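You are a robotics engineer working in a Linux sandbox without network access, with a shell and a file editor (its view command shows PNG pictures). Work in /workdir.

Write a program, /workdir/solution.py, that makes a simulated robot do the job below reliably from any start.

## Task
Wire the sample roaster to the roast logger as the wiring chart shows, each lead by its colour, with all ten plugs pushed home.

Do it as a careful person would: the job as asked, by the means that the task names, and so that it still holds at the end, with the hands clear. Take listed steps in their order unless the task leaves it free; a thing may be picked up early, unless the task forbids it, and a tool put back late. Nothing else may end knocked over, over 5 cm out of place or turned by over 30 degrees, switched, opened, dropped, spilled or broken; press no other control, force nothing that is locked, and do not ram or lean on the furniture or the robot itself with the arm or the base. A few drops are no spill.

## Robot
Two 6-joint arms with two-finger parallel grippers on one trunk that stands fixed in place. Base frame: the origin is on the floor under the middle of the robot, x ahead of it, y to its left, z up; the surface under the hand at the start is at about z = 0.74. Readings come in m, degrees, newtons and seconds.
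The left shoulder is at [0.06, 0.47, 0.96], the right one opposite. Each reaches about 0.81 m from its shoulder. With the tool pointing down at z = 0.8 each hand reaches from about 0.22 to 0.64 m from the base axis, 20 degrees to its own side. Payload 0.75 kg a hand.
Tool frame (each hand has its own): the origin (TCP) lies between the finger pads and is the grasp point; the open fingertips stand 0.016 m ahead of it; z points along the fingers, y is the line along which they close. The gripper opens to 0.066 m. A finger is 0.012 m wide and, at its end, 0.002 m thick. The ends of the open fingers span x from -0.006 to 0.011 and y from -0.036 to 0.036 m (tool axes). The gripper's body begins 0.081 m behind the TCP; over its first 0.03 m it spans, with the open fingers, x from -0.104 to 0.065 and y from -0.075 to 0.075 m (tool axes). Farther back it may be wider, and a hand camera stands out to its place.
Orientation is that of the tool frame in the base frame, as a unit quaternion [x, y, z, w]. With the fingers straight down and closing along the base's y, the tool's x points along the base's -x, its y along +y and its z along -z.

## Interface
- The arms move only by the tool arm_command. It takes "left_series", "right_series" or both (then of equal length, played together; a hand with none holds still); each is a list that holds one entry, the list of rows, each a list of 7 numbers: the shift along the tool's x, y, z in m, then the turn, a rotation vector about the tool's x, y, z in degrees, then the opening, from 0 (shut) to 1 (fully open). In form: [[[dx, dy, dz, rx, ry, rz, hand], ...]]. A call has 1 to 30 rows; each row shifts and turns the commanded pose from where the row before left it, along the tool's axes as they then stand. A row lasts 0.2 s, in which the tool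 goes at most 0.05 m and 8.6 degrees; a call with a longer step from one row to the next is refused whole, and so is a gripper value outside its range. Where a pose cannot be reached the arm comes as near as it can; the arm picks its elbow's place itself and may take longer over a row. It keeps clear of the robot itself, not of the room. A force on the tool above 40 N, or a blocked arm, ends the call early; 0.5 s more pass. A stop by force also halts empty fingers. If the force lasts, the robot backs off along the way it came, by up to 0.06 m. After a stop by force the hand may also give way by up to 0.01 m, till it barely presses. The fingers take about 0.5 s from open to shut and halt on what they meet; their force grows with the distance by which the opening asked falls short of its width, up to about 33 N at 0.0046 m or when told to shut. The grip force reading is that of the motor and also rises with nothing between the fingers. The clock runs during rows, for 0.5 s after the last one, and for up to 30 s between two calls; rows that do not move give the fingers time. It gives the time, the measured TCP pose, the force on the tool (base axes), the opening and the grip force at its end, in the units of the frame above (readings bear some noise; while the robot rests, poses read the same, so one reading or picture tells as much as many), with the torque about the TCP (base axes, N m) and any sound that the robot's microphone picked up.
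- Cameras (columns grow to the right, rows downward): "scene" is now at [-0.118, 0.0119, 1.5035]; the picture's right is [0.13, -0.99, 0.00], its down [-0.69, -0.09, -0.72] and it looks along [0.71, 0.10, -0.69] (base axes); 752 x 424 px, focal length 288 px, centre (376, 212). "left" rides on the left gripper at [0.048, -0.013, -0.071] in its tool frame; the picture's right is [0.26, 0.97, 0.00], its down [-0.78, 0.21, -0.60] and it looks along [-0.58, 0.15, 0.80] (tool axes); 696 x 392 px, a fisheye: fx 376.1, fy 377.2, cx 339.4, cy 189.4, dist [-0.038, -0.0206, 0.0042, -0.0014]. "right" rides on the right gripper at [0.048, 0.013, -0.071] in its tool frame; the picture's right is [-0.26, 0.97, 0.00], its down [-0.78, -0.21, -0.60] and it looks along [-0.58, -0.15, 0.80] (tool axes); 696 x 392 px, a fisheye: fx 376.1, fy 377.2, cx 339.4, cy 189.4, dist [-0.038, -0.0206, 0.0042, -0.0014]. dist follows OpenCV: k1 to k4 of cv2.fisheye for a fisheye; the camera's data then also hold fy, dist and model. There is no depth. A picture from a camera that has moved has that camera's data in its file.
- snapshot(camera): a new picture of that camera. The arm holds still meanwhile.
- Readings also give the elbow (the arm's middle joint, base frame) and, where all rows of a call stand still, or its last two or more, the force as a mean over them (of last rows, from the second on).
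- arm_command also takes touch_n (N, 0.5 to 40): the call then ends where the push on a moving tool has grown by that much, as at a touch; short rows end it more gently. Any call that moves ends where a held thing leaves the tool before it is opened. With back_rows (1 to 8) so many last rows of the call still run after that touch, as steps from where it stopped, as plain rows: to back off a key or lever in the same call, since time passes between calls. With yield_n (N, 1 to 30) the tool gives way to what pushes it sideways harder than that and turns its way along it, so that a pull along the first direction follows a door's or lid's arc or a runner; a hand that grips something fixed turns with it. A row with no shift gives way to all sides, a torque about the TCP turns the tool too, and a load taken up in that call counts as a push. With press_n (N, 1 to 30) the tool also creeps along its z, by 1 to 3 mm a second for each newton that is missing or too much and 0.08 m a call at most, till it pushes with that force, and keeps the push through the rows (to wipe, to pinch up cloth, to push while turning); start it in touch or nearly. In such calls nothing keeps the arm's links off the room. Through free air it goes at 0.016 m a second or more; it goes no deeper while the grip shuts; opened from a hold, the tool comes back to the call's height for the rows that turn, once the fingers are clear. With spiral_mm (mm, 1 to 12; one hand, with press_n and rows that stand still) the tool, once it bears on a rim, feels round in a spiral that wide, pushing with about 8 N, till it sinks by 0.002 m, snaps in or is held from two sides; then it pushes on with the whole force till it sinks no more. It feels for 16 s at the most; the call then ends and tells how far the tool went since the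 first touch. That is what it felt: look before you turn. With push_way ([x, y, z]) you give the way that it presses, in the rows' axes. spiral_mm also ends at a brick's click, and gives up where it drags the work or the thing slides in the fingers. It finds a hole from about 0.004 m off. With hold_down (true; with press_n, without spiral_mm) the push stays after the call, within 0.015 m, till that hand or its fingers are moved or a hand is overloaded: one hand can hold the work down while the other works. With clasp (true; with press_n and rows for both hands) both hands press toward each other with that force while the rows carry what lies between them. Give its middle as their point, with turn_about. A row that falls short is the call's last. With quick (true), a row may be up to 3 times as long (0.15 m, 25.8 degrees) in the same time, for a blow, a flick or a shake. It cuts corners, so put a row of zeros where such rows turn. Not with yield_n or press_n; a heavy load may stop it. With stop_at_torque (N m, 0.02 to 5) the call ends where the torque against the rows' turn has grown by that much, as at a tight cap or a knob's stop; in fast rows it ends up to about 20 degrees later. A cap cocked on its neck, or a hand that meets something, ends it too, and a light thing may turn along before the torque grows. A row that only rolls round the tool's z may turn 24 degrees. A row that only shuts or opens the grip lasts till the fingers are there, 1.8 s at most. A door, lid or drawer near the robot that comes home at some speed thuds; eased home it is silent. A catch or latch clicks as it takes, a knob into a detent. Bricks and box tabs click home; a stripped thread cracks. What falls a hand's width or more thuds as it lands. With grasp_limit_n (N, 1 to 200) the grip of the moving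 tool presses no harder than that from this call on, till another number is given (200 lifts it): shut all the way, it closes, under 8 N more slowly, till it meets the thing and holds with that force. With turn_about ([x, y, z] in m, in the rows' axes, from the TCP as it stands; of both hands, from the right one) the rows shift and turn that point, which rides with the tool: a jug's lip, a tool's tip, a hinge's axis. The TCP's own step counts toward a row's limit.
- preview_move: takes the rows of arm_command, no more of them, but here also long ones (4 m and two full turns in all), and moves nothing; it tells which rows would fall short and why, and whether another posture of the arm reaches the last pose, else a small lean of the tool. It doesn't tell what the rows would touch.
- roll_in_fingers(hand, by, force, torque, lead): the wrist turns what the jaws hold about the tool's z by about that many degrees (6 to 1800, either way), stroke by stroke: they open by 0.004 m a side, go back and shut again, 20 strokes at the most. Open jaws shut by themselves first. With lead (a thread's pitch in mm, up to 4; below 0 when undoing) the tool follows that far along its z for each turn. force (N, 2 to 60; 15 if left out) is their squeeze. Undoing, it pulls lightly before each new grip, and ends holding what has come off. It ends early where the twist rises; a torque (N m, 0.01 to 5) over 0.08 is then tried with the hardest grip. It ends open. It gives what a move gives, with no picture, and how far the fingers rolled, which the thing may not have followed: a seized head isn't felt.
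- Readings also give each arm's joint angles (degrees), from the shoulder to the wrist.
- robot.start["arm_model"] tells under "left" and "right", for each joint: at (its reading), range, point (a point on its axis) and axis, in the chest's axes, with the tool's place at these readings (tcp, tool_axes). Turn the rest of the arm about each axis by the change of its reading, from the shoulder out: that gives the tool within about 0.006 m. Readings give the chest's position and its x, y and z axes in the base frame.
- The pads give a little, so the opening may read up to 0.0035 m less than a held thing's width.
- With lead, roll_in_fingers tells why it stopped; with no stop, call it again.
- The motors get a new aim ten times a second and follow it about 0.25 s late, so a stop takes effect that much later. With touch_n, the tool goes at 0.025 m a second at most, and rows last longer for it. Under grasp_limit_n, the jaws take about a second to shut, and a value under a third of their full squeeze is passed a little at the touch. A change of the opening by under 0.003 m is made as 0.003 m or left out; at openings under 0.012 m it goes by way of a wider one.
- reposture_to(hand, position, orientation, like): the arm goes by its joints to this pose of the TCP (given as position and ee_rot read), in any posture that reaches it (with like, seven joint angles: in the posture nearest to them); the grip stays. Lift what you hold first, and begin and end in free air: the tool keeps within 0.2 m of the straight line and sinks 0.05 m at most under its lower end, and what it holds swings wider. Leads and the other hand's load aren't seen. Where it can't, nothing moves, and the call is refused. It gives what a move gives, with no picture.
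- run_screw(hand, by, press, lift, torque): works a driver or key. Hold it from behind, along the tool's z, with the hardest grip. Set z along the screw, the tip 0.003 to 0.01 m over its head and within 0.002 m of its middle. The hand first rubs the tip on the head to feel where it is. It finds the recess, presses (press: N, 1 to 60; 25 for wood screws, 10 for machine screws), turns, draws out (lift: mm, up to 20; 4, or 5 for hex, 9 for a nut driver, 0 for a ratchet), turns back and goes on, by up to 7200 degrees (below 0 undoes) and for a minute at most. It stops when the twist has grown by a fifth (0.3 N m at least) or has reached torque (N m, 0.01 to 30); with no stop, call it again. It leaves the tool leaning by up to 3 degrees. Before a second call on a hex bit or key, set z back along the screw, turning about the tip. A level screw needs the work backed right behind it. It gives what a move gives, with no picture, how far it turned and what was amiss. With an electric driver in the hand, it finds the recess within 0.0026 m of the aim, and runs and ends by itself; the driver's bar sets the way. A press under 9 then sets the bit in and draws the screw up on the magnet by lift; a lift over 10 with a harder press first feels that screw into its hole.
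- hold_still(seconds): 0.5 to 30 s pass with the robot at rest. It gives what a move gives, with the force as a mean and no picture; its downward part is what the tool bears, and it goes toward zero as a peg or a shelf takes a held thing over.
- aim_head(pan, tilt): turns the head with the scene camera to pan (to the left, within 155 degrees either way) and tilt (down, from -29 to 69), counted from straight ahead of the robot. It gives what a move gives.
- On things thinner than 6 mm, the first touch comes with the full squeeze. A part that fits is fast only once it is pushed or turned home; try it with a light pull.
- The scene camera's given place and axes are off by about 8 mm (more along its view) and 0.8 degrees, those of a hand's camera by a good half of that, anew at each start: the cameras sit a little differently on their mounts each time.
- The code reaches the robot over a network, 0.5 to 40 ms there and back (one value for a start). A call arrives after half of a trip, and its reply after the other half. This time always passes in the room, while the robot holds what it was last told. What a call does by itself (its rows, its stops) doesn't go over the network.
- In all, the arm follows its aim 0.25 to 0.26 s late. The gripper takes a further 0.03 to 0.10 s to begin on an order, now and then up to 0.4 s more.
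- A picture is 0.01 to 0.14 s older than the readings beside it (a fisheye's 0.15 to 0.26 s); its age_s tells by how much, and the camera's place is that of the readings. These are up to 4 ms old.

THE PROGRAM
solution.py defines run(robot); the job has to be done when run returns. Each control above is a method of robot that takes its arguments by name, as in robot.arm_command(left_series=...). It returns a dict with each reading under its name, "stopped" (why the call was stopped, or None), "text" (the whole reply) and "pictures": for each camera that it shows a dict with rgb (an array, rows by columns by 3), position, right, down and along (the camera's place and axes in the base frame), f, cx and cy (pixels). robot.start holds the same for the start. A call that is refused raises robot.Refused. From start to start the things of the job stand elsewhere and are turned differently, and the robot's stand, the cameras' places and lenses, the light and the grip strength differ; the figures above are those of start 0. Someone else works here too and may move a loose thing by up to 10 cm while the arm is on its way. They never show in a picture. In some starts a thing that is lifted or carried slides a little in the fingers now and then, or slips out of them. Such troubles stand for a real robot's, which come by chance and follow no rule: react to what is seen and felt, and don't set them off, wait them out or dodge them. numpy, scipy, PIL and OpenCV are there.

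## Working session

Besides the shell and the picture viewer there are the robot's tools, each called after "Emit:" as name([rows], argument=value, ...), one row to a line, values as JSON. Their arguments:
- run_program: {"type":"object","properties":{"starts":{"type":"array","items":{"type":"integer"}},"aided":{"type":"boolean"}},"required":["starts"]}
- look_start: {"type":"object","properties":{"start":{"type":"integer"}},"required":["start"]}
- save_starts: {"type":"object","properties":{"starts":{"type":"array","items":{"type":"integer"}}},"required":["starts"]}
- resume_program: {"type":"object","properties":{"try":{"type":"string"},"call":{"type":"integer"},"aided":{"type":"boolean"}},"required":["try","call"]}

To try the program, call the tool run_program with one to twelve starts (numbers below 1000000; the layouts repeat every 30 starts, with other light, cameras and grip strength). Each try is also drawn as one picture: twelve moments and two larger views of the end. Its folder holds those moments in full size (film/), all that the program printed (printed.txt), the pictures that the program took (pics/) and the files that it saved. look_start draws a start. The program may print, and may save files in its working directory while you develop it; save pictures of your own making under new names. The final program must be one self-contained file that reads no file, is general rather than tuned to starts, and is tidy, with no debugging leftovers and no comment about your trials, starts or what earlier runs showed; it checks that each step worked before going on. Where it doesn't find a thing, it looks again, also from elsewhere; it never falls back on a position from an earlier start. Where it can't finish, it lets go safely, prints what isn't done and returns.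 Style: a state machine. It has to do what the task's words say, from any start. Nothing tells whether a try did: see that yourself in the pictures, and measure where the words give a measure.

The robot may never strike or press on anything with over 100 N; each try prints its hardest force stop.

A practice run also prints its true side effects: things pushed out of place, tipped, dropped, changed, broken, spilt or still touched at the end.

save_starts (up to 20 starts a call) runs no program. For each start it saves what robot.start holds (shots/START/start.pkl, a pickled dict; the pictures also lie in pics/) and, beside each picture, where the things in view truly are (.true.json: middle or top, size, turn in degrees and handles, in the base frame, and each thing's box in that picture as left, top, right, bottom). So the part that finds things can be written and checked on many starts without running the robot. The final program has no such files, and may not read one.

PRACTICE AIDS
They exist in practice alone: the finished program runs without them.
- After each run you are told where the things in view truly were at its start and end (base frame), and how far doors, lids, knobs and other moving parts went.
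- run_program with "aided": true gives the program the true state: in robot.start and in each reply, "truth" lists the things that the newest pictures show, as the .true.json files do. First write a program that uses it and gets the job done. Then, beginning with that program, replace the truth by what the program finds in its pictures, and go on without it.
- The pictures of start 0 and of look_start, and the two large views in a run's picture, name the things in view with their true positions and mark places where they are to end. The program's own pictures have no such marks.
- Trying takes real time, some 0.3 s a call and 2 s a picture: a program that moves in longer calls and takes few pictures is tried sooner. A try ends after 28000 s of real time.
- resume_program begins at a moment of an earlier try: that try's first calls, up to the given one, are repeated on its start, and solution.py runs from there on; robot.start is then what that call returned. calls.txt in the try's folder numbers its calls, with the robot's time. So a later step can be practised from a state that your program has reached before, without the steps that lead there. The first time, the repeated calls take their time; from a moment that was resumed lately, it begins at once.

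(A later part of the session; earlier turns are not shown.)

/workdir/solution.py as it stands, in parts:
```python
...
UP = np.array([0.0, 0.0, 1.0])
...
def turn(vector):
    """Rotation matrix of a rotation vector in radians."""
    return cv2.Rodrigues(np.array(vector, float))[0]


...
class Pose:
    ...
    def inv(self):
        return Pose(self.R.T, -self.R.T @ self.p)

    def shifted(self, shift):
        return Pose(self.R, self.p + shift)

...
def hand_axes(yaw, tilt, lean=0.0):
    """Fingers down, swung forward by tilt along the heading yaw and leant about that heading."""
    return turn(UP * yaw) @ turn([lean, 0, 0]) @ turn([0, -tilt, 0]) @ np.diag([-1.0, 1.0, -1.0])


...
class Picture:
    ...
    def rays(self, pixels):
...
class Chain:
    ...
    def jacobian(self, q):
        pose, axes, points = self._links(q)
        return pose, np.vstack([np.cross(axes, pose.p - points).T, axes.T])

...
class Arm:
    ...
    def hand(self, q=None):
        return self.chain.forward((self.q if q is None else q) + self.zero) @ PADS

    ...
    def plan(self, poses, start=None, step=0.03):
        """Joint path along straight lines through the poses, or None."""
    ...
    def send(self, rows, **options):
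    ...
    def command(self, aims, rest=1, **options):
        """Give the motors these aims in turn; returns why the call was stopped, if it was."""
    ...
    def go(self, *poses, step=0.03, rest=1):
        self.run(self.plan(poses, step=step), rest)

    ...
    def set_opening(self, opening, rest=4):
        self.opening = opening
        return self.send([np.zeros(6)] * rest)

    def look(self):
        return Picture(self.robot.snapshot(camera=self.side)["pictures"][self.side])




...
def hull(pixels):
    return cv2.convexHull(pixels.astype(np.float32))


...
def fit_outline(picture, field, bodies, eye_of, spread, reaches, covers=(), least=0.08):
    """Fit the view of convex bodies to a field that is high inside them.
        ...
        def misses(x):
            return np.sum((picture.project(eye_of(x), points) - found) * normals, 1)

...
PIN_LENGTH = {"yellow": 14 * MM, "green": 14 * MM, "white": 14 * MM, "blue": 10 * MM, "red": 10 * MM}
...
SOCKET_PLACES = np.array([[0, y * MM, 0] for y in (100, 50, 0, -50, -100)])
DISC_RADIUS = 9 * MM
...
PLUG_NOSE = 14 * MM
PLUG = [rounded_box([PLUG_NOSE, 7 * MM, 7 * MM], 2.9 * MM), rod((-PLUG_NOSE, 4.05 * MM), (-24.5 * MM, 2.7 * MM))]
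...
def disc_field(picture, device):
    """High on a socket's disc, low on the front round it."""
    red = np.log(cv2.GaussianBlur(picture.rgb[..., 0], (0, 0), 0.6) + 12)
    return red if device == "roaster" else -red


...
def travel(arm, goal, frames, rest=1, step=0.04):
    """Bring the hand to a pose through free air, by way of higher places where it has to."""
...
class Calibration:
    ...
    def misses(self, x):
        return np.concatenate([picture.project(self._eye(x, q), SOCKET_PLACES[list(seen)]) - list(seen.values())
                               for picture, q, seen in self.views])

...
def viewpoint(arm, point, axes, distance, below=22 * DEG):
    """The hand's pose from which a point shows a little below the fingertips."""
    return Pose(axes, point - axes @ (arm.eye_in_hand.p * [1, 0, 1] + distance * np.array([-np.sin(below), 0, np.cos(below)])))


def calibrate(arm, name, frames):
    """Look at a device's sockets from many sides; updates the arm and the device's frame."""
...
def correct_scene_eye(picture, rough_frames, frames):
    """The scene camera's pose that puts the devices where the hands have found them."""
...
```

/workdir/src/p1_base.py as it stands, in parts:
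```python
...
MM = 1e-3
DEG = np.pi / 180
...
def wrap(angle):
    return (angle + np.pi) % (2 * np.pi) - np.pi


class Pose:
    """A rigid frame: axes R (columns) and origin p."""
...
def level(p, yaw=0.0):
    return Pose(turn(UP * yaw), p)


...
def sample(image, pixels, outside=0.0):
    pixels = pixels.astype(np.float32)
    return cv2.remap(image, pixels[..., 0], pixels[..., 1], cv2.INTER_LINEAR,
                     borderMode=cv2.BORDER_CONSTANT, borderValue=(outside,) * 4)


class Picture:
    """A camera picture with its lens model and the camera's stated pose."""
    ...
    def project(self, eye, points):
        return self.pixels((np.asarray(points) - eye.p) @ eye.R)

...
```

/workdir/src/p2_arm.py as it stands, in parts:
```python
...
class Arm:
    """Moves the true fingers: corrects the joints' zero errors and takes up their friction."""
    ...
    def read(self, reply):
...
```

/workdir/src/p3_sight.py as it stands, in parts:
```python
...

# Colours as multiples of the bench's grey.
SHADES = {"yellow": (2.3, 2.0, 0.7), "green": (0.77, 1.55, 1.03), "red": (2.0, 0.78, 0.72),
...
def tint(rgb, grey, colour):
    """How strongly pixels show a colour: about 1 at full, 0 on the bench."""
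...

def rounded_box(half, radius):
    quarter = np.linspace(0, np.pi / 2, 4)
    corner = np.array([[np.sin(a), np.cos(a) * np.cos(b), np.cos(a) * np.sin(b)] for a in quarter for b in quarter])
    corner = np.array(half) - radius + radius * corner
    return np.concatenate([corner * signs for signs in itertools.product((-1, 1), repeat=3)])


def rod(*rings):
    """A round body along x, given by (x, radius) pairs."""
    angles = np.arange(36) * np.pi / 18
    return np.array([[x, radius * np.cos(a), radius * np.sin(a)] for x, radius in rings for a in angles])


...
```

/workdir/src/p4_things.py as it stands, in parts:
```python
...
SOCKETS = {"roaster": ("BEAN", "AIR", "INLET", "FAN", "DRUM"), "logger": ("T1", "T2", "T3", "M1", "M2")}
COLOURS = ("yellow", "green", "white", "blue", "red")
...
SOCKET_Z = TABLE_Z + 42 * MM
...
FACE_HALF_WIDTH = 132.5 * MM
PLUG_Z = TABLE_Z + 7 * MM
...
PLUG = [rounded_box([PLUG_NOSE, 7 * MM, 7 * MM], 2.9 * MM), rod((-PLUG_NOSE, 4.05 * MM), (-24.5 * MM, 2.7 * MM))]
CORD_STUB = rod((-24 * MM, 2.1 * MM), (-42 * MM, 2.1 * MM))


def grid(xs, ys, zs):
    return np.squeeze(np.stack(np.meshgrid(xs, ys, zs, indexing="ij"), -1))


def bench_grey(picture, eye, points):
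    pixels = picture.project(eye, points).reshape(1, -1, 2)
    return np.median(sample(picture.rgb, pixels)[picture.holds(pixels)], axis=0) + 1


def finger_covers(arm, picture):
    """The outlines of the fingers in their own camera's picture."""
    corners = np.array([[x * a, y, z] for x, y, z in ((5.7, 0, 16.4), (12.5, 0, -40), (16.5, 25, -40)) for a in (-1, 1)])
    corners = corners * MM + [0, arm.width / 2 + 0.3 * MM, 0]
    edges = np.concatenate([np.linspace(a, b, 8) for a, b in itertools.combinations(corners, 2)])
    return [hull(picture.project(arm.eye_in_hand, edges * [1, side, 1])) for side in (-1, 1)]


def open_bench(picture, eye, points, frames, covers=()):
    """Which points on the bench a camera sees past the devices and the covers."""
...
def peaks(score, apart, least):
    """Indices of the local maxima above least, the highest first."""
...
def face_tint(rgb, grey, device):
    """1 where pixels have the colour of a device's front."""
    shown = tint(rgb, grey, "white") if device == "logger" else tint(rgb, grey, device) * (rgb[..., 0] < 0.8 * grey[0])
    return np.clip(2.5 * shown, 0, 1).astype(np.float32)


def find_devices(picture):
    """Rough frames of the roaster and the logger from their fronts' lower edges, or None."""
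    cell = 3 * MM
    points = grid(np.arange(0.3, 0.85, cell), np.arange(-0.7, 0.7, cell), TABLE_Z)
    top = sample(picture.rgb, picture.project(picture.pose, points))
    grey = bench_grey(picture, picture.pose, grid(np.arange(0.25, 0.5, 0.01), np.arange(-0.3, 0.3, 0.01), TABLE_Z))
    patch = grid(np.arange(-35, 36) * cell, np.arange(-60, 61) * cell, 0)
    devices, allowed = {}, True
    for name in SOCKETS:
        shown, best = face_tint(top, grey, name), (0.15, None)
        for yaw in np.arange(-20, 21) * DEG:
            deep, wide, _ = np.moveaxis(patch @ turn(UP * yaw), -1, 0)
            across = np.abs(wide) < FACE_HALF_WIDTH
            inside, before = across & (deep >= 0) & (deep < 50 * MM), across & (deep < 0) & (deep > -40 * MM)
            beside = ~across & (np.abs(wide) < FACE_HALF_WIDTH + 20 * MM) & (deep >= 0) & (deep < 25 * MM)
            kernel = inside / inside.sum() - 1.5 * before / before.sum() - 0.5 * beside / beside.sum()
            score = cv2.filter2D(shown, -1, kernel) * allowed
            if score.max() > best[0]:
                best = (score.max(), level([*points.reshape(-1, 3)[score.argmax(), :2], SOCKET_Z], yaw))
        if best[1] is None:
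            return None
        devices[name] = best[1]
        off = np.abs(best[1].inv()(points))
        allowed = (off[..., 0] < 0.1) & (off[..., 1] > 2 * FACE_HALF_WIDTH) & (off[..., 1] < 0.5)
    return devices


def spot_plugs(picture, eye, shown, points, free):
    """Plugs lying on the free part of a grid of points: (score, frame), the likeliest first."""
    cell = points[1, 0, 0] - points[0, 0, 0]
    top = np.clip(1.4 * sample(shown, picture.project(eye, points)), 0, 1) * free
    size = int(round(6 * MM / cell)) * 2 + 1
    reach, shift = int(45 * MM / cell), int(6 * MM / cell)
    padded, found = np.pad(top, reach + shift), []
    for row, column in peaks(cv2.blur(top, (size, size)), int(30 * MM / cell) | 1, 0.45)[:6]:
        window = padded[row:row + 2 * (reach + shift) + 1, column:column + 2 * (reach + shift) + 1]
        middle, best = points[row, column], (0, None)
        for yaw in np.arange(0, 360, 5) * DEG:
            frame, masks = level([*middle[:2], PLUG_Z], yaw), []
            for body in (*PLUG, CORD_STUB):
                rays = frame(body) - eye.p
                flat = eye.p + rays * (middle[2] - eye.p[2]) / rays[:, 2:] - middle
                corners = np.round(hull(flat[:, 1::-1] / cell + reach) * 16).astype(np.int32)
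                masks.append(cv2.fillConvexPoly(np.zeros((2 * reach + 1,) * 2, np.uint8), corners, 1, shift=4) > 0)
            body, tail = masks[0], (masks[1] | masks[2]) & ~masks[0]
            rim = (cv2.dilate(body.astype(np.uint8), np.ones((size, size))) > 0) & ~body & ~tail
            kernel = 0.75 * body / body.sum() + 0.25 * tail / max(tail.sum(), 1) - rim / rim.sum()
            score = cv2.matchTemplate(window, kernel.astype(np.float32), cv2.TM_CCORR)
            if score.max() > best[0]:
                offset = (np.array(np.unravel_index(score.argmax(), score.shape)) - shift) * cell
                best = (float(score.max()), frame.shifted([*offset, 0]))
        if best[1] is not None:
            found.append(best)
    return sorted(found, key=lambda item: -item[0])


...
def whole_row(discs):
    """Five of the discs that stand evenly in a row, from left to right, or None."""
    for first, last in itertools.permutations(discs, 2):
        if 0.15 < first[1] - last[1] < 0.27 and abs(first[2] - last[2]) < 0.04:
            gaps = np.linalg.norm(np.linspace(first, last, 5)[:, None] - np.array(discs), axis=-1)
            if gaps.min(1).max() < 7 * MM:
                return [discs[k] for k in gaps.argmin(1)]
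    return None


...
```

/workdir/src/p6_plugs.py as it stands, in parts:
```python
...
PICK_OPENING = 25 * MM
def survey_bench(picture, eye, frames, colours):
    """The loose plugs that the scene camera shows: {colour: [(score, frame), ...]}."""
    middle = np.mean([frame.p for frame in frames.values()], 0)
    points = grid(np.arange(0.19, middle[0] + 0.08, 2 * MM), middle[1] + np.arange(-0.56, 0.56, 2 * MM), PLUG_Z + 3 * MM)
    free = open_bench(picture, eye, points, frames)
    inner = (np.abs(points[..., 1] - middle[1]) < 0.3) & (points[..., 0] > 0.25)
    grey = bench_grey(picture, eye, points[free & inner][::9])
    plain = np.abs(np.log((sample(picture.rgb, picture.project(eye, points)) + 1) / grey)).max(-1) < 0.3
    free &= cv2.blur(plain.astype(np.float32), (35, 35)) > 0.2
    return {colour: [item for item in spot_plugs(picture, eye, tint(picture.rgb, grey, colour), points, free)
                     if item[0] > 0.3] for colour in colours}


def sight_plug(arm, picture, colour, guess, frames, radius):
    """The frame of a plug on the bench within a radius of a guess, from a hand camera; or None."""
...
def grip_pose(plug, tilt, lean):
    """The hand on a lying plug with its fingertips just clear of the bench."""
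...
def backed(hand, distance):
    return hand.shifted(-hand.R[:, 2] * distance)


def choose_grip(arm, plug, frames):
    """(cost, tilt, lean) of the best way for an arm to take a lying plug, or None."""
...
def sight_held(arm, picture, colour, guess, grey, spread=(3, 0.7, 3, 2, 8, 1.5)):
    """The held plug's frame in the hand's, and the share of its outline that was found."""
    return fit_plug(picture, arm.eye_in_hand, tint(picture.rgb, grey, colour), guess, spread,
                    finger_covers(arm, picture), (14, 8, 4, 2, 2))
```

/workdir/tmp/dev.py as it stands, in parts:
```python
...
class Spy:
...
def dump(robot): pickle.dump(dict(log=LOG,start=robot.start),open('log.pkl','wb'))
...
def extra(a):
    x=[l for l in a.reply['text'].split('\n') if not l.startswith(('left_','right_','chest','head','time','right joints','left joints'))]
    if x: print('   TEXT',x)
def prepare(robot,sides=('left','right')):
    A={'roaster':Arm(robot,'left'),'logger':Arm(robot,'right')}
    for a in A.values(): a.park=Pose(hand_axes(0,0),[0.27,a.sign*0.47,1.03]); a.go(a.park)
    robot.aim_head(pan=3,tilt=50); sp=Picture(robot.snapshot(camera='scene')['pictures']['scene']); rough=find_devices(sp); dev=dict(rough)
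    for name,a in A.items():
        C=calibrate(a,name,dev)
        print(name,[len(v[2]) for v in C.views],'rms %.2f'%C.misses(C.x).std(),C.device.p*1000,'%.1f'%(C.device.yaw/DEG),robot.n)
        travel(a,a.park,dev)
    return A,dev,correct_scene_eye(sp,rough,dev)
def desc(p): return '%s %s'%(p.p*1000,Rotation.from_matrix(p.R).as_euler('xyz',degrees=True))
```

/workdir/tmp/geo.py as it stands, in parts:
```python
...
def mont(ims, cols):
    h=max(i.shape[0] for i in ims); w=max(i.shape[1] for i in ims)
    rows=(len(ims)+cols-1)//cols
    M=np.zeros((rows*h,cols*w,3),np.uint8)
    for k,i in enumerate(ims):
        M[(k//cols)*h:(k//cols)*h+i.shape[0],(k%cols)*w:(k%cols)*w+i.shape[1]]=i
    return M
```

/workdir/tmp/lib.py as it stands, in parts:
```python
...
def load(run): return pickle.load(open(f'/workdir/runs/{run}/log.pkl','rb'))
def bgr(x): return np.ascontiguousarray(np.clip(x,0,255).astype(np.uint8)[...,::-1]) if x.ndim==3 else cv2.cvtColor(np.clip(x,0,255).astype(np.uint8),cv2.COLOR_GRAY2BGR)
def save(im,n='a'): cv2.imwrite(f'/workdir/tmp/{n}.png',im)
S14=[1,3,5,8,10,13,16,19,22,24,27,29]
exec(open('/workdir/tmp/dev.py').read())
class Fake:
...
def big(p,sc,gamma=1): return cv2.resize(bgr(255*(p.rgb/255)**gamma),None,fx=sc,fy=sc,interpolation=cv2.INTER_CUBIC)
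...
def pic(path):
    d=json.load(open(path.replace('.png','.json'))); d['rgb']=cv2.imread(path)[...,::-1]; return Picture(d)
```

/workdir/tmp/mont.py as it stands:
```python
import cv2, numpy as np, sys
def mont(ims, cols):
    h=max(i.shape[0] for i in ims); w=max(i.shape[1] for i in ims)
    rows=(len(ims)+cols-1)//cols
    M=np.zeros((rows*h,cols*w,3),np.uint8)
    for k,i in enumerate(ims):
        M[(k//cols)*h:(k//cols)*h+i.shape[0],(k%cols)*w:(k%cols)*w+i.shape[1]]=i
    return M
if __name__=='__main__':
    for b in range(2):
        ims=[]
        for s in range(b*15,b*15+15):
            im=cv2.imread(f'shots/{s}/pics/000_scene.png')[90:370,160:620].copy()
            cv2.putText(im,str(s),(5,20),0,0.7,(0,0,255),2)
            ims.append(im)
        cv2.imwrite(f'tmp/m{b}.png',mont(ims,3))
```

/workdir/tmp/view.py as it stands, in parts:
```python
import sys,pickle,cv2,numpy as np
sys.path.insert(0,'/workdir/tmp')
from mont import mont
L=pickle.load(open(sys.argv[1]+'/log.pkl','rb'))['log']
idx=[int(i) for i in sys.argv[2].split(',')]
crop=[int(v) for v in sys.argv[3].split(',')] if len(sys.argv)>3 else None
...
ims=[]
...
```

View /workdir/tmp/a.png

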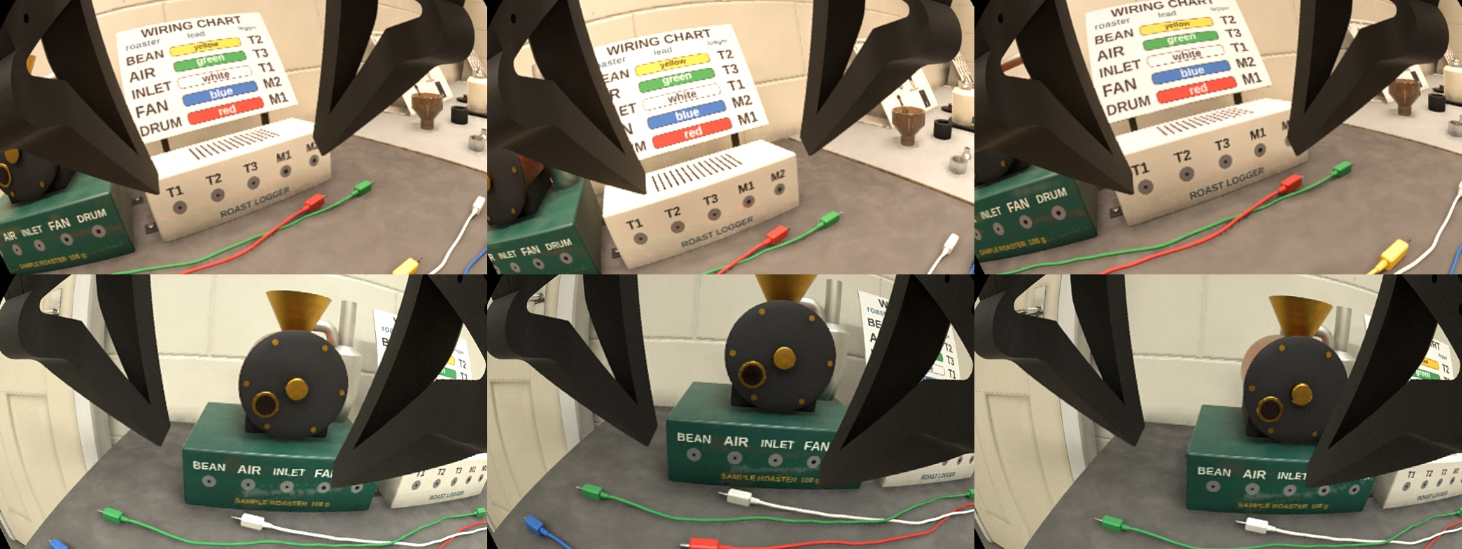

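```bash
cd /workdir && python3 - <<'E'
s=open('src/p4_things.py').read()
a=s.index('    patch = grid(np.arange(-35, 36)'); b=s.index('def spot_plugs')
s=s[:a]+'''    deep, wide, _ = np.moveaxis(grid(np.arange(-20, 21) * cell, np.abs(np.arange(-52, 53)) * cell, 0), -1, 0)
    inside = (wide < FACE_HALF_WIDTH) & (deep >= 0) & (deep < 50 * MM)
    before = (wide < FACE_HALF_WIDTH) & (deep < 0) & (deep > -40 * MM)
    beside = (wide > FACE_HALF_WIDTH) & (deep >= 0) & (deep < 25 * MM)
    kernel = inside / inside.sum() - 1.5 * before / before.sum() - 0.5 * beside / beside.sum()
    places, allowed = {}, True
    for name in SOCKETS:
        score = cv2.filter2D(face_tint(top, grey, name), -1, kernel) * allowed
        if score.max() < 0.1:
            return None
        places[name] = np.r_[points.reshape(-1, 3)[score.argmax(), :2], SOCKET_Z]
        off = np.abs(points - places[name])
        allowed = (off[..., 0] < 0.06) & (off[..., 1] > 2 * FACE_HALF_WIDTH) & (off[..., 1] < 0.5)
    along = places["roaster"] - places["logger"]
    return {name: level(place, -np.arctan(along[0] / along[1])) for name, place in places.items()}


'''+s[b:]
s=s.replace('"""Rough frames of the roaster and the logger from their fronts\' lower edges, or None."""','"""Rough frames of the roaster and the logger, which stand side by side, from their fronts\' feet; or None."""')
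s=s.replace("0.15 < first[1] - last[1] < 0.27 and abs(first[2] - last[2]) < 0.04","0.15 < first[1] - last[1] < 0.28 and abs(first[2] - last[2]) < 0.06")
s=s.replace("gaps.min(1).max() < 7 * MM","gaps.min(1).max() < 9 * MM")
open('src/p4_things.py','w').write(s)
E
cat > tmp/an23.py <<'E'
from lib import *
for d in sorted(glob.glob('/workdir/runs/01[48]_start*')):
    F=sorted(glob.glob(d+'/pics/*_scene.png'))
    dev=find_devices(pic(F[1])); print(d[14:],*[np.r_[v.p[:2]*1000,v.yaw/DEG] for v in dev.values()],(dev['roaster'].p-dev['logger'].p)[:2]*1000)
D=load('018_start27'); print([(i,l['cam']) for i,l in enumerate(D['log'])][15:])
E
cd tmp; python3 an23.py; cd ..; python3 tmp/view.py runs/018_start27 16,17,18,19,20,23,24,25,26 0,0,696,392 0.7 3
```

```text
014_start1 [486.  101.    1.1] [ 492.  -211.     1.1] [ -6. 312.]
014_start10 [564.   302.     1.06] [570.   -22.     1.06] [ -6. 324.]
014_start13 [537.   197.     1.09] [ 543.   -118.      1.09] [ -6. 315.]
014_start16 [531.   194.    -0.54] [ 528.   -124.     -0.54] [  3. 318.]
014_start19 [537.   212.     1.64] [ 546.   -103.      1.64] [ -9. 315.]
014_start22 [531.  239.    1.1] [537.  -73.    1.1] [ -6. 312.]
014_start24 [534.   143.     2.18] [ 546.   -172.      2.18] [-12. 315.]
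014_start27 [558.   212.    -0.55] [ 555.   -103.     -0.55] [  3. 315.]
014_start29 [546.   101.     1.09] [ 552.   -214.      1.09] [ -6. 315.]
014_start3 [543.   266.     0.55] [546.   -49.     0.55] [ -3. 315.]
014_start5 [528.   215.     0.55] [531.   -97.     0.55] [ -3. 312.]
014_start8 [567.   191.     0.53] [ 570.   -136.      0.53] [ -3. 327.]
018_start0 [567. 308.   0.] [567. -19.   0.] [  0. 327.]
018_start27 [558.   212.    -0.55] [ 555.   -103.     -0.55] [  3. 315.]
018_start8 [570. 191.   0.] [ 570. -136.    0.] [  0. 327.]
[(15, 'scene'), (16, 'left'), (17, 'right'), (18, 'right'), (19, 'left'), (20, 'left'), (21, 'right'), (22, 'right'), (23, 'left'), (24, 'left'), (25, 'right'), (26, 'right')]
```

View /workdir/tmp/a.png

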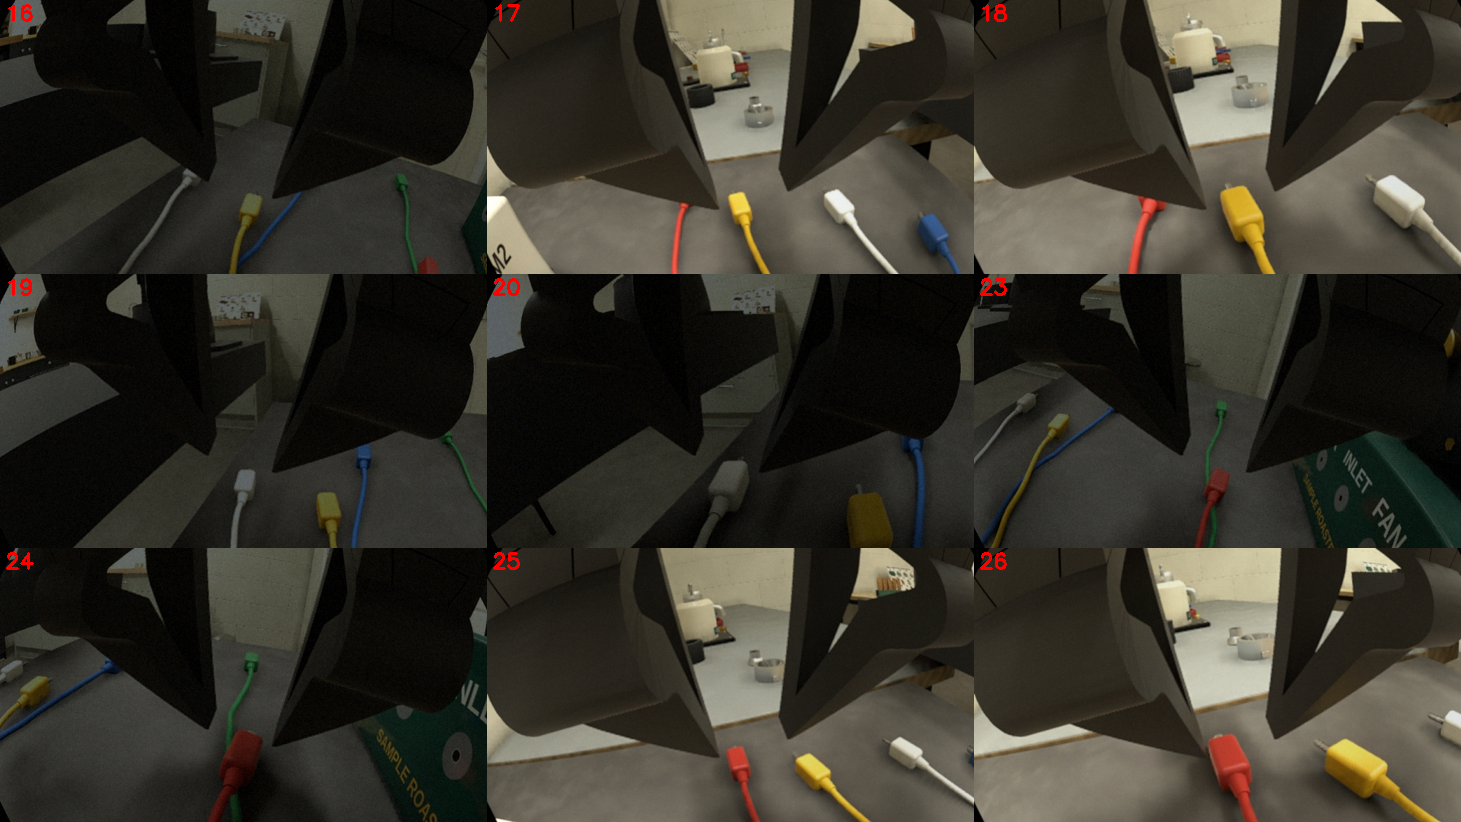

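```bash
cd /workdir && cat >> tmp/lib.py <<'E'
def arms(run):
    D=load(run); A,F,E=pickle.load(open(f'/workdir/runs/{run}/cal.pkl','rb')); out={}
    for name,side in (('roaster','left'),('logger','right')):
        a=Arm(Fake(D),side); a.zero=A[name][0]; a.mount=Pose(*A[name][1:]); out[side]=a
    def at(i):
        l=D['log'][i]; a=out.get(l['cam'])
        if a: a.read(l['read'])
        return a,Picture(l['pic'])
    return D,at,{k:Pose(*v) for k,v in F.items()},Pose(*E)
E
cat > tmp/an26.py <<'E'
from lib import *
D,at,frames,_=arms('018_start27')
arm,picture=at(16); guess=level([.306,.2455,.747],100*DEG); colour='yellow'
eye, covers, steps = arm.eye(), finger_covers(arm, picture), np.arange(-0.1, 0.1, 1.5 * MM)
points = grid(guess.p[0] + steps, guess.p[1] + steps, PLUG_Z + 3 * MM)
free = open_bench(picture, eye, points, frames, covers); grey=bench_grey(picture, eye, points[free][::5]); print(grey)
shown = tint(picture.rgb, grey, colour)
print([(round(s,2),f.p*1000,f.yaw/DEG) for s,f in spot_plugs(picture, eye, shown, points, free)])
u=picture.project(eye,[.302,.257,.75]).astype(int); print(picture.rgb[u[1]-2:u[1]+3,u[0]-2:u[0]+3].mean((0,1))/grey,shown[u[1]-2:u[1]+3,u[0]-2:u[0]+3].mean())
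im=bgr(picture.rgb*3)
for c in covers: cv2.polylines(im,[c.astype(np.int32)],1,(0,0,255))
save(mont([np.ascontiguousarray(x[::-1,::-1]) for x in (im,bgr(shown*255))],2))
E
cd tmp; python3 an26.py
```

```text
[49.33 49.09 43.57]
[(0.5, array([302. , 244.5, 747. ]), np.float64(100.0))]
[1.87 1.99 1.35] 0.17459068
```

View /workdir/tmp/a.png

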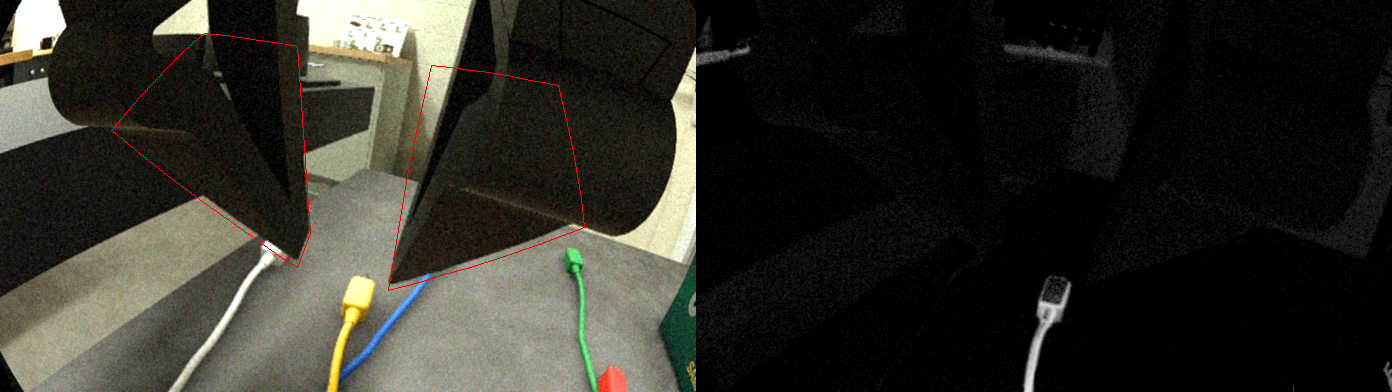

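```bash
cd /workdir && python3 - <<'E'
s=open('src/p3_sight.py').read()
a=s.index('# Colours as multiples'); b=s.index('def rounded_box')
s=s[:a]+'''# Colours as multiples of the bench's grey, and the hues (degrees) that count as them.
SHADES = {"yellow": (2.3, 2.0, 0.7), "green": (0.77, 1.55, 1.03), "red": (2.0, 0.78, 0.72),
          "blue": (0.75, 1.2, 2.0), "white": (2.2, 2.2, 2.2), "roaster": (0.32, 0.63, 0.57)}
HUES = {"red": (-35, 24), "yellow": (28, 95), "green": (100, 178), "blue": (188, 265), "roaster": (140, 200)}


def chroma(rgb):
    return rgb @ np.array([1, np.exp(2j * np.pi / 3), np.exp(-2j * np.pi / 3)], np.complex64)


def tint(rgb, grey, colour):
    """How strongly pixels show a colour: about 1 at full, 0 on the bench."""
    ceiling = 250 / grey.max()
    balanced, shade = np.minimum(rgb / grey, ceiling), np.minimum(SHADES[colour], ceiling)
    seen = chroma(balanced)
    if colour == "white":
        shown = (balanced.min(-1) - 1 - np.maximum(np.abs(seen) - 0.35, 0)) / (shade[0] - 1)
    else:
        low, high = np.radians(HUES[colour])
        inside = (high - low) / 2 - np.abs(wrap(np.angle(seen) - (low + high) / 2))
        shown = np.abs(seen) / abs(chroma(shade)) * np.clip(inside / (12 * DEG), 0, 1)
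    return shown.astype(np.float32)


'''+s[b:]
open('src/p3_sight.py','w').write(s)
E
cat > tmp/an27.py <<'E'
from lib import *
for s in S14:
    D=load(f'014_start{s}'); l=[l for l in D['log'] if l['cam']=='scene'][0]; p=Picture(l['pic']); dev=find_devices(p)
    S=survey_bench(p,p.pose,dev,COLOURS); out=[]
    for c in COLOURS:
        T=np.array([t['centre'] for t in l['truth'] if t['name']==c+' plug'])
        off=np.median([f.p-min([np.array(t['centre']) for t in l['truth'] if t['name']==k+' plug'],key=lambda t:np.linalg.norm(t-f.p)) for k in COLOURS for _,f in S[k][:2]],0)
        good=[sc for sc,f in S[c] if np.linalg.norm(T+off-f.p,axis=1).min()<0.025]; bad=[sc for sc,f in S[c] if np.linalg.norm(T+off-f.p,axis=1).min()>=0.025]
        out.append('%s%d %.2f/%.2f'%(c[0],len(good),min(good,default=0),max(bad,default=0)))
    print(s,*out,np.array([d.p[:2]*1000 for d in dev.values()]).ravel())
E
cd tmp; python3 an27.py; python3 an26.py
```

```text
1 y2 0.57/0.00 g2 0.63/0.00 w2 0.67/0.42 b2 0.59/0.00 r2 0.61/0.00 [ 486.  101.  492. -211.]
3 y2 0.66/0.38 g2 0.68/0.39 w2 0.75/0.53 b2 0.66/0.33 r2 0.67/0.34 [543. 266. 546. -49.]
5 y2 0.62/0.40 g2 0.59/0.36 w2 0.80/0.45 b2 0.63/0.43 r2 0.57/0.32 [528. 215. 531. -97.]
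8 y2 0.66/0.38 g2 0.62/0.31 w2 0.81/0.51 b2 0.64/0.41 r2 0.60/0.35 [ 567.  191.  570. -136.]
10 y2 0.68/0.40 g2 0.66/0.38 w2 0.80/0.46 b2 0.60/0.31 r2 0.65/0.38 [564. 302. 570. -22.]
13 y2 0.58/0.32 g2 0.52/0.00 w2 0.76/0.59 b2 0.63/0.32 r2 0.59/0.33 [ 537.  197.  543. -118.]
16 y2 0.48/0.34 g2 0.54/0.00 w2 0.71/0.58 b2 0.55/0.00 r2 0.63/0.34 [ 528.  191.  528. -124.]
19 y2 0.61/0.36 g2 0.58/0.00 w2 0.75/0.58 b2 0.57/0.00 r2 0.59/0.30 [ 537.  212.  546. -103.]
22 y2 0.63/0.38 g2 0.59/0.31 w2 0.79/0.47 b2 0.58/0.41 r2 0.64/0.38 [531. 239. 537. -73.]
24 y2 0.64/0.39 g2 0.64/0.34 w2 0.70/0.41 b2 0.68/0.32 r2 0.67/0.34 [ 534.  143.  546. -172.]
27 y2 0.39/0.41 g2 0.58/0.00 w2 0.70/0.47 b2 0.66/0.48 r2 0.64/0.45 [ 558.  212.  555. -103.]
29 y2 0.58/0.33 g2 0.55/0.00 w2 0.76/0.63 b2 0.64/0.33 r2 0.62/0.38 [ 546.  101.  552. -214.]
[49.33 49.09 43.57]
[(0.53, array([302., 246., 747.]), np.float64(100.0))]
[1.87 1.99 1.35] 0.3997404
```

```bash
cd /workdir && python3 - <<'E'
s=open('src/p4_things.py').read()
s=s.replace('''    top = np.clip(1.4 * sample(shown, picture.project(eye, points)), 0, 1) * free
''','''    seen = np.clip(1.5 * sample(shown, picture.project(eye, points)), 0, 1)
    top = seen * free
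''')
s=s.replace("int(30 * MM / cell) | 1, 0.45)[:6]:","int(30 * MM / cell) | 1, 0.35)[:8]:")
s=s.replace('''        if best[1] is not None:
            found.append(best)
''','''        if best[1] is not None:
            ahead = (best[1](AHEAD_OF_PLUG) - points[0, 0])[None, :, 1::-1] / cell
            found.append((best[0] - 0.3 * float(sample(cv2.blur(seen, (3, 3)), ahead).max()), best[1]))
''')
s=s.replace('''CORD_STUB = rod((-24 * MM, 2.1 * MM), (-42 * MM, 2.1 * MM))
''','''CORD_STUB = rod((-24 * MM, 2.1 * MM), (-42 * MM, 2.1 * MM))
AHEAD_OF_PLUG = 38 * MM * np.array([[np.cos(a), np.sin(a), 0] for a in np.arange(-45, 46, 3) * DEG])
''')
open('src/p4_things.py','w').write(s)
s=open('src/p6_plugs.py').read()
s=s.replace("if item[0] > 0.3]","if item[0] > 0.2]")
open('src/p6_plugs.py','w').write(s)
E
cd tmp; python3 an27.py; python3 an26.py
```

```text
1 y2 0.58/0.00 g2 0.64/0.00 w2 0.66/0.37 b2 0.59/0.00 r2 0.63/0.00 [ 486.  101.  492. -211.]
3 y2 0.65/0.21 g2 0.68/0.22 w2 0.76/0.56 b2 0.67/0.00 r2 0.68/0.00 [543. 266. 546. -49.]
5 y2 0.61/0.25 g2 0.61/0.21 w2 0.77/0.46 b2 0.65/0.29 r2 0.54/0.00 [528. 215. 531. -97.]
8 y2 0.68/0.20 g2 0.64/0.22 w2 0.82/0.55 b2 0.65/0.23 r2 0.60/0.00 [ 567.  191.  570. -136.]
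10 y2 0.68/0.20 g2 0.67/0.22 w2 0.81/0.50 b2 0.63/0.00 r2 0.66/0.00 [564. 302. 570. -22.]
13 y2 0.59/0.21 g2 0.53/0.00 w2 0.77/0.34 b2 0.65/0.30 r2 0.61/0.00 [ 537.  197.  543. -118.]
16 y2 0.52/0.32 g2 0.56/0.20 w2 0.73/0.55 b2 0.55/0.00 r2 0.64/0.00 [ 528.  191.  528. -124.]
19 y2 0.60/0.20 g2 0.58/0.00 w2 0.76/0.62 b2 0.57/0.00 r2 0.61/0.00 [ 537.  212.  546. -103.]
22 y2 0.63/0.00 g2 0.61/0.00 w2 0.78/0.44 b2 0.59/0.22 r2 0.66/0.25 [531. 239. 537. -73.]
24 y2 0.65/0.21 g2 0.65/0.00 w2 0.70/0.42 b2 0.70/0.00 r2 0.68/0.00 [ 534.  143.  546. -172.]
27 y2 0.42/0.23 g2 0.60/0.22 w2 0.71/0.43 b2 0.61/0.29 r2 0.62/0.24 [ 558.  212.  555. -103.]
29 y2 0.58/0.00 g2 0.55/0.00 w2 0.77/0.68 b2 0.64/0.00 r2 0.63/0.22 [ 546.  101.  552. -214.]
[49.33 49.09 43.57]
[(0.54, array([302., 246., 747.]), np.float64(100.0))]
[1.87 1.99 1.35] 0.3997404
```

```bash
cd /workdir/tmp && cat > an28.py <<'E'
from lib import *
ims=[]
for s in (29,19,3,8):
    D=load(f'014_start{s}'); l=[l for l in D['log'] if l['cam']=='scene'][0]; p=Picture(l['pic']); dev=find_devices(p)
    S=survey_bench(p,p.pose,dev,['white']); im=big(p,2)
    for sc,f in S['white']:
        u=p.project(p.pose,f.p)*2; cv2.circle(im,tuple(u.astype(int).tolist()),14,(0,0,255)); cv2.putText(im,'%.2f'%sc,tuple((u+[14,0]).astype(int).tolist()),0,.5,(0,0,255))
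    ims.append(im[300:640,380:1130])
save(mont(ims,2))
E
python3 an28.py
```

```text
(no output)
```

View /workdir/tmp/a.png

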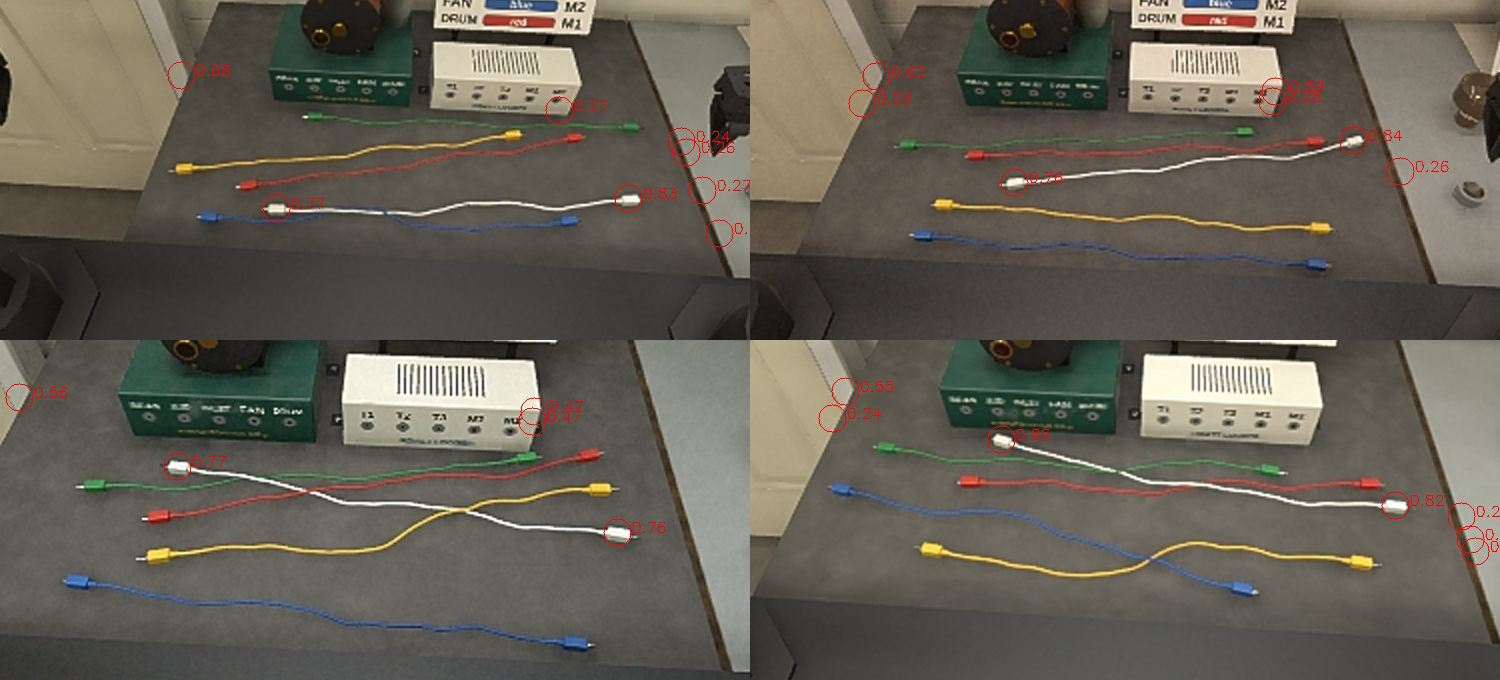

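```bash
cd /workdir && python3 - <<'E'
s=open('src/p4_things.py').read()
s=s.replace('''    seen = np.clip(1.5 * sample(shown, picture.project(eye, points)), 0, 1)
    top = seen * free
''','''    top = np.clip(1.5 * sample(shown, picture.project(eye, points)), 0, 1)
''')
s=s.replace("sample(cv2.blur(seen, (3, 3)), ahead)","sample(cv2.blur(top, (3, 3)), ahead)")
s=s.replace('''    padded, found = np.pad(top, reach + shift), []
    for row, column in peaks(cv2.blur(top, (size, size)), int(30 * MM / cell) | 1, 0.35)[:8]:''','''    padded, found = np.pad(top, reach + shift, "edge"), []
    blobs = (cv2.blur(top, (size, size)) - cv2.blur(top, (4 * size, 4 * size))) * free
    for row, column in peaks(blobs, int(30 * MM / cell) | 1, 0.25)[:8]:''')
open('src/p4_things.py','w').write(s)
E
cd tmp; python3 an27.py; python3 an26.py
```

```text
1 y2 0.59/0.00 g2 0.64/0.00 w2 0.66/0.00 b2 0.59/0.22 r2 0.63/0.24 [ 486.  101.  492. -211.]
3 y2 0.67/0.22 g2 0.69/0.24 w2 0.75/0.00 b2 0.67/0.22 r2 0.68/0.22 [543. 266. 546. -49.]
5 y2 0.63/0.25 g2 0.61/0.21 w2 0.79/0.00 b2 0.65/0.30 r2 0.58/0.24 [528. 215. 531. -97.]
8 y2 0.68/0.20 g2 0.64/0.22 w2 0.75/0.00 b2 0.66/0.23 r2 0.66/0.24 [ 567.  191.  570. -136.]
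10 y2 0.70/0.25 g2 0.67/0.22 w2 0.77/0.00 b2 0.63/0.00 r2 0.66/0.25 [564. 302. 570. -22.]
13 y2 0.60/0.24 g2 0.53/0.00 w2 0.74/0.00 b2 0.65/0.30 r2 0.61/0.00 [ 537.  197.  543. -118.]
16 y2 0.52/0.32 g2 0.56/0.20 w2 0.73/0.21 b2 0.55/0.00 r2 0.64/0.00 [ 528.  191.  528. -124.]
19 y2 0.63/0.20 g2 0.59/0.21 w2 0.75/0.39 b2 0.57/0.23 r2 0.61/0.26 [ 537.  212.  546. -103.]
22 y2 0.62/0.22 g2 0.61/0.26 w2 0.81/0.00 b2 0.58/0.22 r2 0.66/0.25 [531. 239. 537. -73.]
24 y2 0.65/0.00 g2 0.65/0.00 w2 0.70/0.41 b2 0.70/0.23 r2 0.68/0.25 [ 534.  143.  546. -172.]
27 y2 0.42/0.22 g2 0.60/0.26 w2 0.71/0.34 b2 0.70/0.29 r2 0.63/0.28 [ 558.  212.  555. -103.]
29 y2 0.60/0.00 g2 0.55/0.00 w2 0.76/0.44 b2 0.64/0.23 r2 0.63/0.20 [ 546.  101.  552. -214.]
[49.33 49.09 43.57]
[(0.54, array([302., 246., 747.]), np.float64(100.0)), (0.41, array([311. , 205.5, 747. ]), np.float64(-75.00000000000003))]
[1.87 1.99 1.35] 0.3997404
```

```bash
cd /workdir && cat > build.sh <<'E'
#!/bin/bash
cd /workdir; for f in src/p*.py; do cat $f; echo; echo; done > solution.py
if [ -n "$1" ]; then python3 tmp/cals.py >> solution.py; cat tmp/dev.py tmp/$1.py >> solution.py; fi
E
cat > tmp/cals.py <<'E'
import glob,pickle,json,os,numpy as np
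C={}
def plain(x):
    if isinstance(x,dict): return {k:plain(v) for k,v in x.items()}
    if isinstance(x,(tuple,list)): return [plain(v) for v in x]
    return np.round(x,7).tolist()
for f in sorted(glob.glob('/workdir/runs/*/cal.pkl')):
    j=json.load(open(os.path.dirname(f)+'/pics/000_scene.json'))
    C['%.3f %.3f %.3f'%tuple(j['position'])+' %.1f'%j['f']]=plain(pickle.load(open(f,'rb')))
print('CALS=',C)
E
python3 - <<'E'
s=open('/workdir/tmp/dev.py').read()
a=s.index('def prepare'); b=s.index('def desc')
s=s[:a]+'''def cal_key(robot):
    j=robot.start['pictures']['scene']; return '%.3f %.3f %.3f'%tuple(j['position'])+' %.1f'%j['f']
def prepare(robot):
    A={'roaster':Arm(robot,'left'),'logger':Arm(robot,'right')}
    for a in A.values(): a.park=Pose(hand_axes(0,0),[0.27,a.sign*0.47,1.03]); a.go(a.park)
    robot.aim_head(pan=3,tilt=50)
    if cal_key(robot) in CALS:
        Z,F,E=CALS[cal_key(robot)]; P=lambda v:Pose(np.array(v[0]),v[1])
        for k,a in A.items(): a.zero=np.array(Z[k][0]); a.mount=P(Z[k][1:])
        dev={k:P(v) for k,v in F.items()}; eye=P(E)
    else:
        sp=Picture(robot.snapshot(camera='scene')['pictures']['scene']); rough=find_devices(sp); dev=dict(rough)
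        for name,a in A.items():
            C=calibrate(a,name,dev)
            print(name,[len(v[2]) for v in C.views],'rms %.2f'%C.misses(C.x).std(),C.device.p*1000,'%.1f'%(C.device.yaw/DEG),robot.n)
            travel(a,a.park,dev)
        eye=correct_scene_eye(sp,rough,dev)
    pickle.dump(({k:(a.zero,a.mount.R,a.mount.p) for k,a in A.items()},{k:(v.R,v.p) for k,v in dev.items()},(eye.R,eye.p)),open('cal.pkl','wb'))
    return A,dev,eye
'''+s[b:]
s+='''
def take(a,c,g,dev):
    ch=choose_grip(a,g,dev); a.opening=PICK_OPENING
    travel(a,viewpoint(a,g.p,hand_axes(g.yaw,*ch[1:]),0.2,19*DEG),dev,rest=2)
    p=sight_plug(a,a.look(),c,g,dev,0.1); ch=choose_grip(a,p,dev)
    travel(a,backed(grip_pose(p,*ch[1:]),0.03),dev,rest=2)
    p=sight_plug(a,a.look(),c,p,dev,0.008); G=grip_pose(p,*ch[1:])
    for d in (0.016,0.007,0.002,0): a.go(backed(G,d),step=0.005,rest=0); print('    at',d,(G.inv()@a.hand()).p*1000)
    a.set_opening(0,5); held=a.hand().inv()@p; print('   width',a.width,'held',desc(held))
    a.go(a.hand().shifted(UP*0.05),step=0.012,rest=2); pic=a.look()
    grey=bench_grey(pic,Pose(),pic.rays(grid(np.arange(100,600,10),np.arange(10,70,10),0)[...,:2]))
    held,share=sight_held(a,pic,c,held,grey); print('   seen ',desc(held),share)
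    return held,grey
'''
open('/workdir/tmp/dev.py','w').write(s)
s=open('/workdir/src/p6_plugs.py').read()
s+='''

def sight_front(arm, picture, device, frame, held):
    """A device's frame, set right by the sockets that show past the fingers and a held plug."""
    eye, covers = frame.inv() @ arm.eye(), finger_covers(arm, picture)
    if held is not None:
        body = np.concatenate([PLUG[0] * 1.05, rod((28 * MM, 2.5 * MM))])
        covers.append(hull(picture.project(arm.eye_in_hand, held(body))))
    discs = [rod((0, DISC_RADIUS)) + place for place in SOCKET_PLACES]
    x, share = fit_outline(picture, disc_field(picture, device), discs, lambda x: eye.shifted(-x),
                           np.full(3, 2 * MM), (12, 6, 3, 2), covers)
    return frame @ Pose(p=x), share
'''
open('/workdir/src/p6_plugs.py','w').write(s)
E
cat > tmp/e10.py <<'E'
K=np.array([2.3,2.3,2.3,0.8,0.8,0.8])/DEG
def run(robot):
    robot=Spy(robot)
    A,dev,eye=prepare(robot)
    c='yellow'; name='logger'; a=A[name]
    S=survey_bench(Picture(robot.snapshot(camera='scene')['pictures']['scene']),eye,dev,[c])
    g=min([f for _,f in S[c][:2]],key=lambda f:f.p[1])
    held,grey=take(a,c,g,dev)
    F=dev[name]; place=SOCKET_PLACES[1]; tip=held@Pose(p=[PLUG_NOSE+PIN_LENGTH[c],0,0])
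    roll=15*DEG
    at=lambda d: F@Pose(turn([roll,0,0]),place+[-d,0,0])@tip.inv()
    def state(tag):
        e=F.inv()@a.hand()@tip; e.p-=place
        print(tag,'n',robot.n,desc(e),'F',a.force,'aim-q',(a.aim-a.q)/DEG,a.reply['stopped'] or ''); extra(a); return e.p
    a.run(a.plan([at(0.06).shifted(UP*0.01)])); a.go(at(0.035),step=0.008,rest=0)
    for d in (0.028,0.02,0.012):
        a.go(at(d),step=0.004,rest=2); pic=a.look()
        held,share=sight_held(a,pic,c,held,grey); tip=held@Pose(p=[PLUG_NOSE+PIN_LENGTH[c],0,0]); print('   seen ',desc(held),share)
        F,share=sight_front(a,pic,name,F,held); print('   front',F.p*1000,share); state(d); print((a.q/DEG).round())
    for d in (0.009,0.006,0.004,0.002,0,-0.002,-0.004):
        a.go(at(d),step=0.002,rest=0); state(d)
    a.send([np.zeros(6)]*2); a.look(); print([t for t in robot.truth if 'yellow p' in t['name']])
    for f in range(10):
        pose,J=a.chain.jacobian(a.q+a.zero); push=F.R[:,0]*2.0
        W=np.r_[push,np.cross((a.hand()@held).p-pose.p,push)]
        st=a.command([a.aim+J.T@W/K],rest=1); e=state('push')
        if st: break
    a.send([np.zeros(6)]*2); pic=a.look(); print([t for t in robot.truth if 'yellow p' in t['name']])
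    held,share=sight_held(a,pic,c,held,grey); print('   seen ',desc(held),share)
    dump(robot)
E
sed -i "s/^exec(open('\/workdir\/tmp\/dev.py').read())/CALS={}; exec(open('\/workdir\/tmp\/dev.py').read())/" tmp/lib.py; ./build.sh e10
```

```text
(no output)
```

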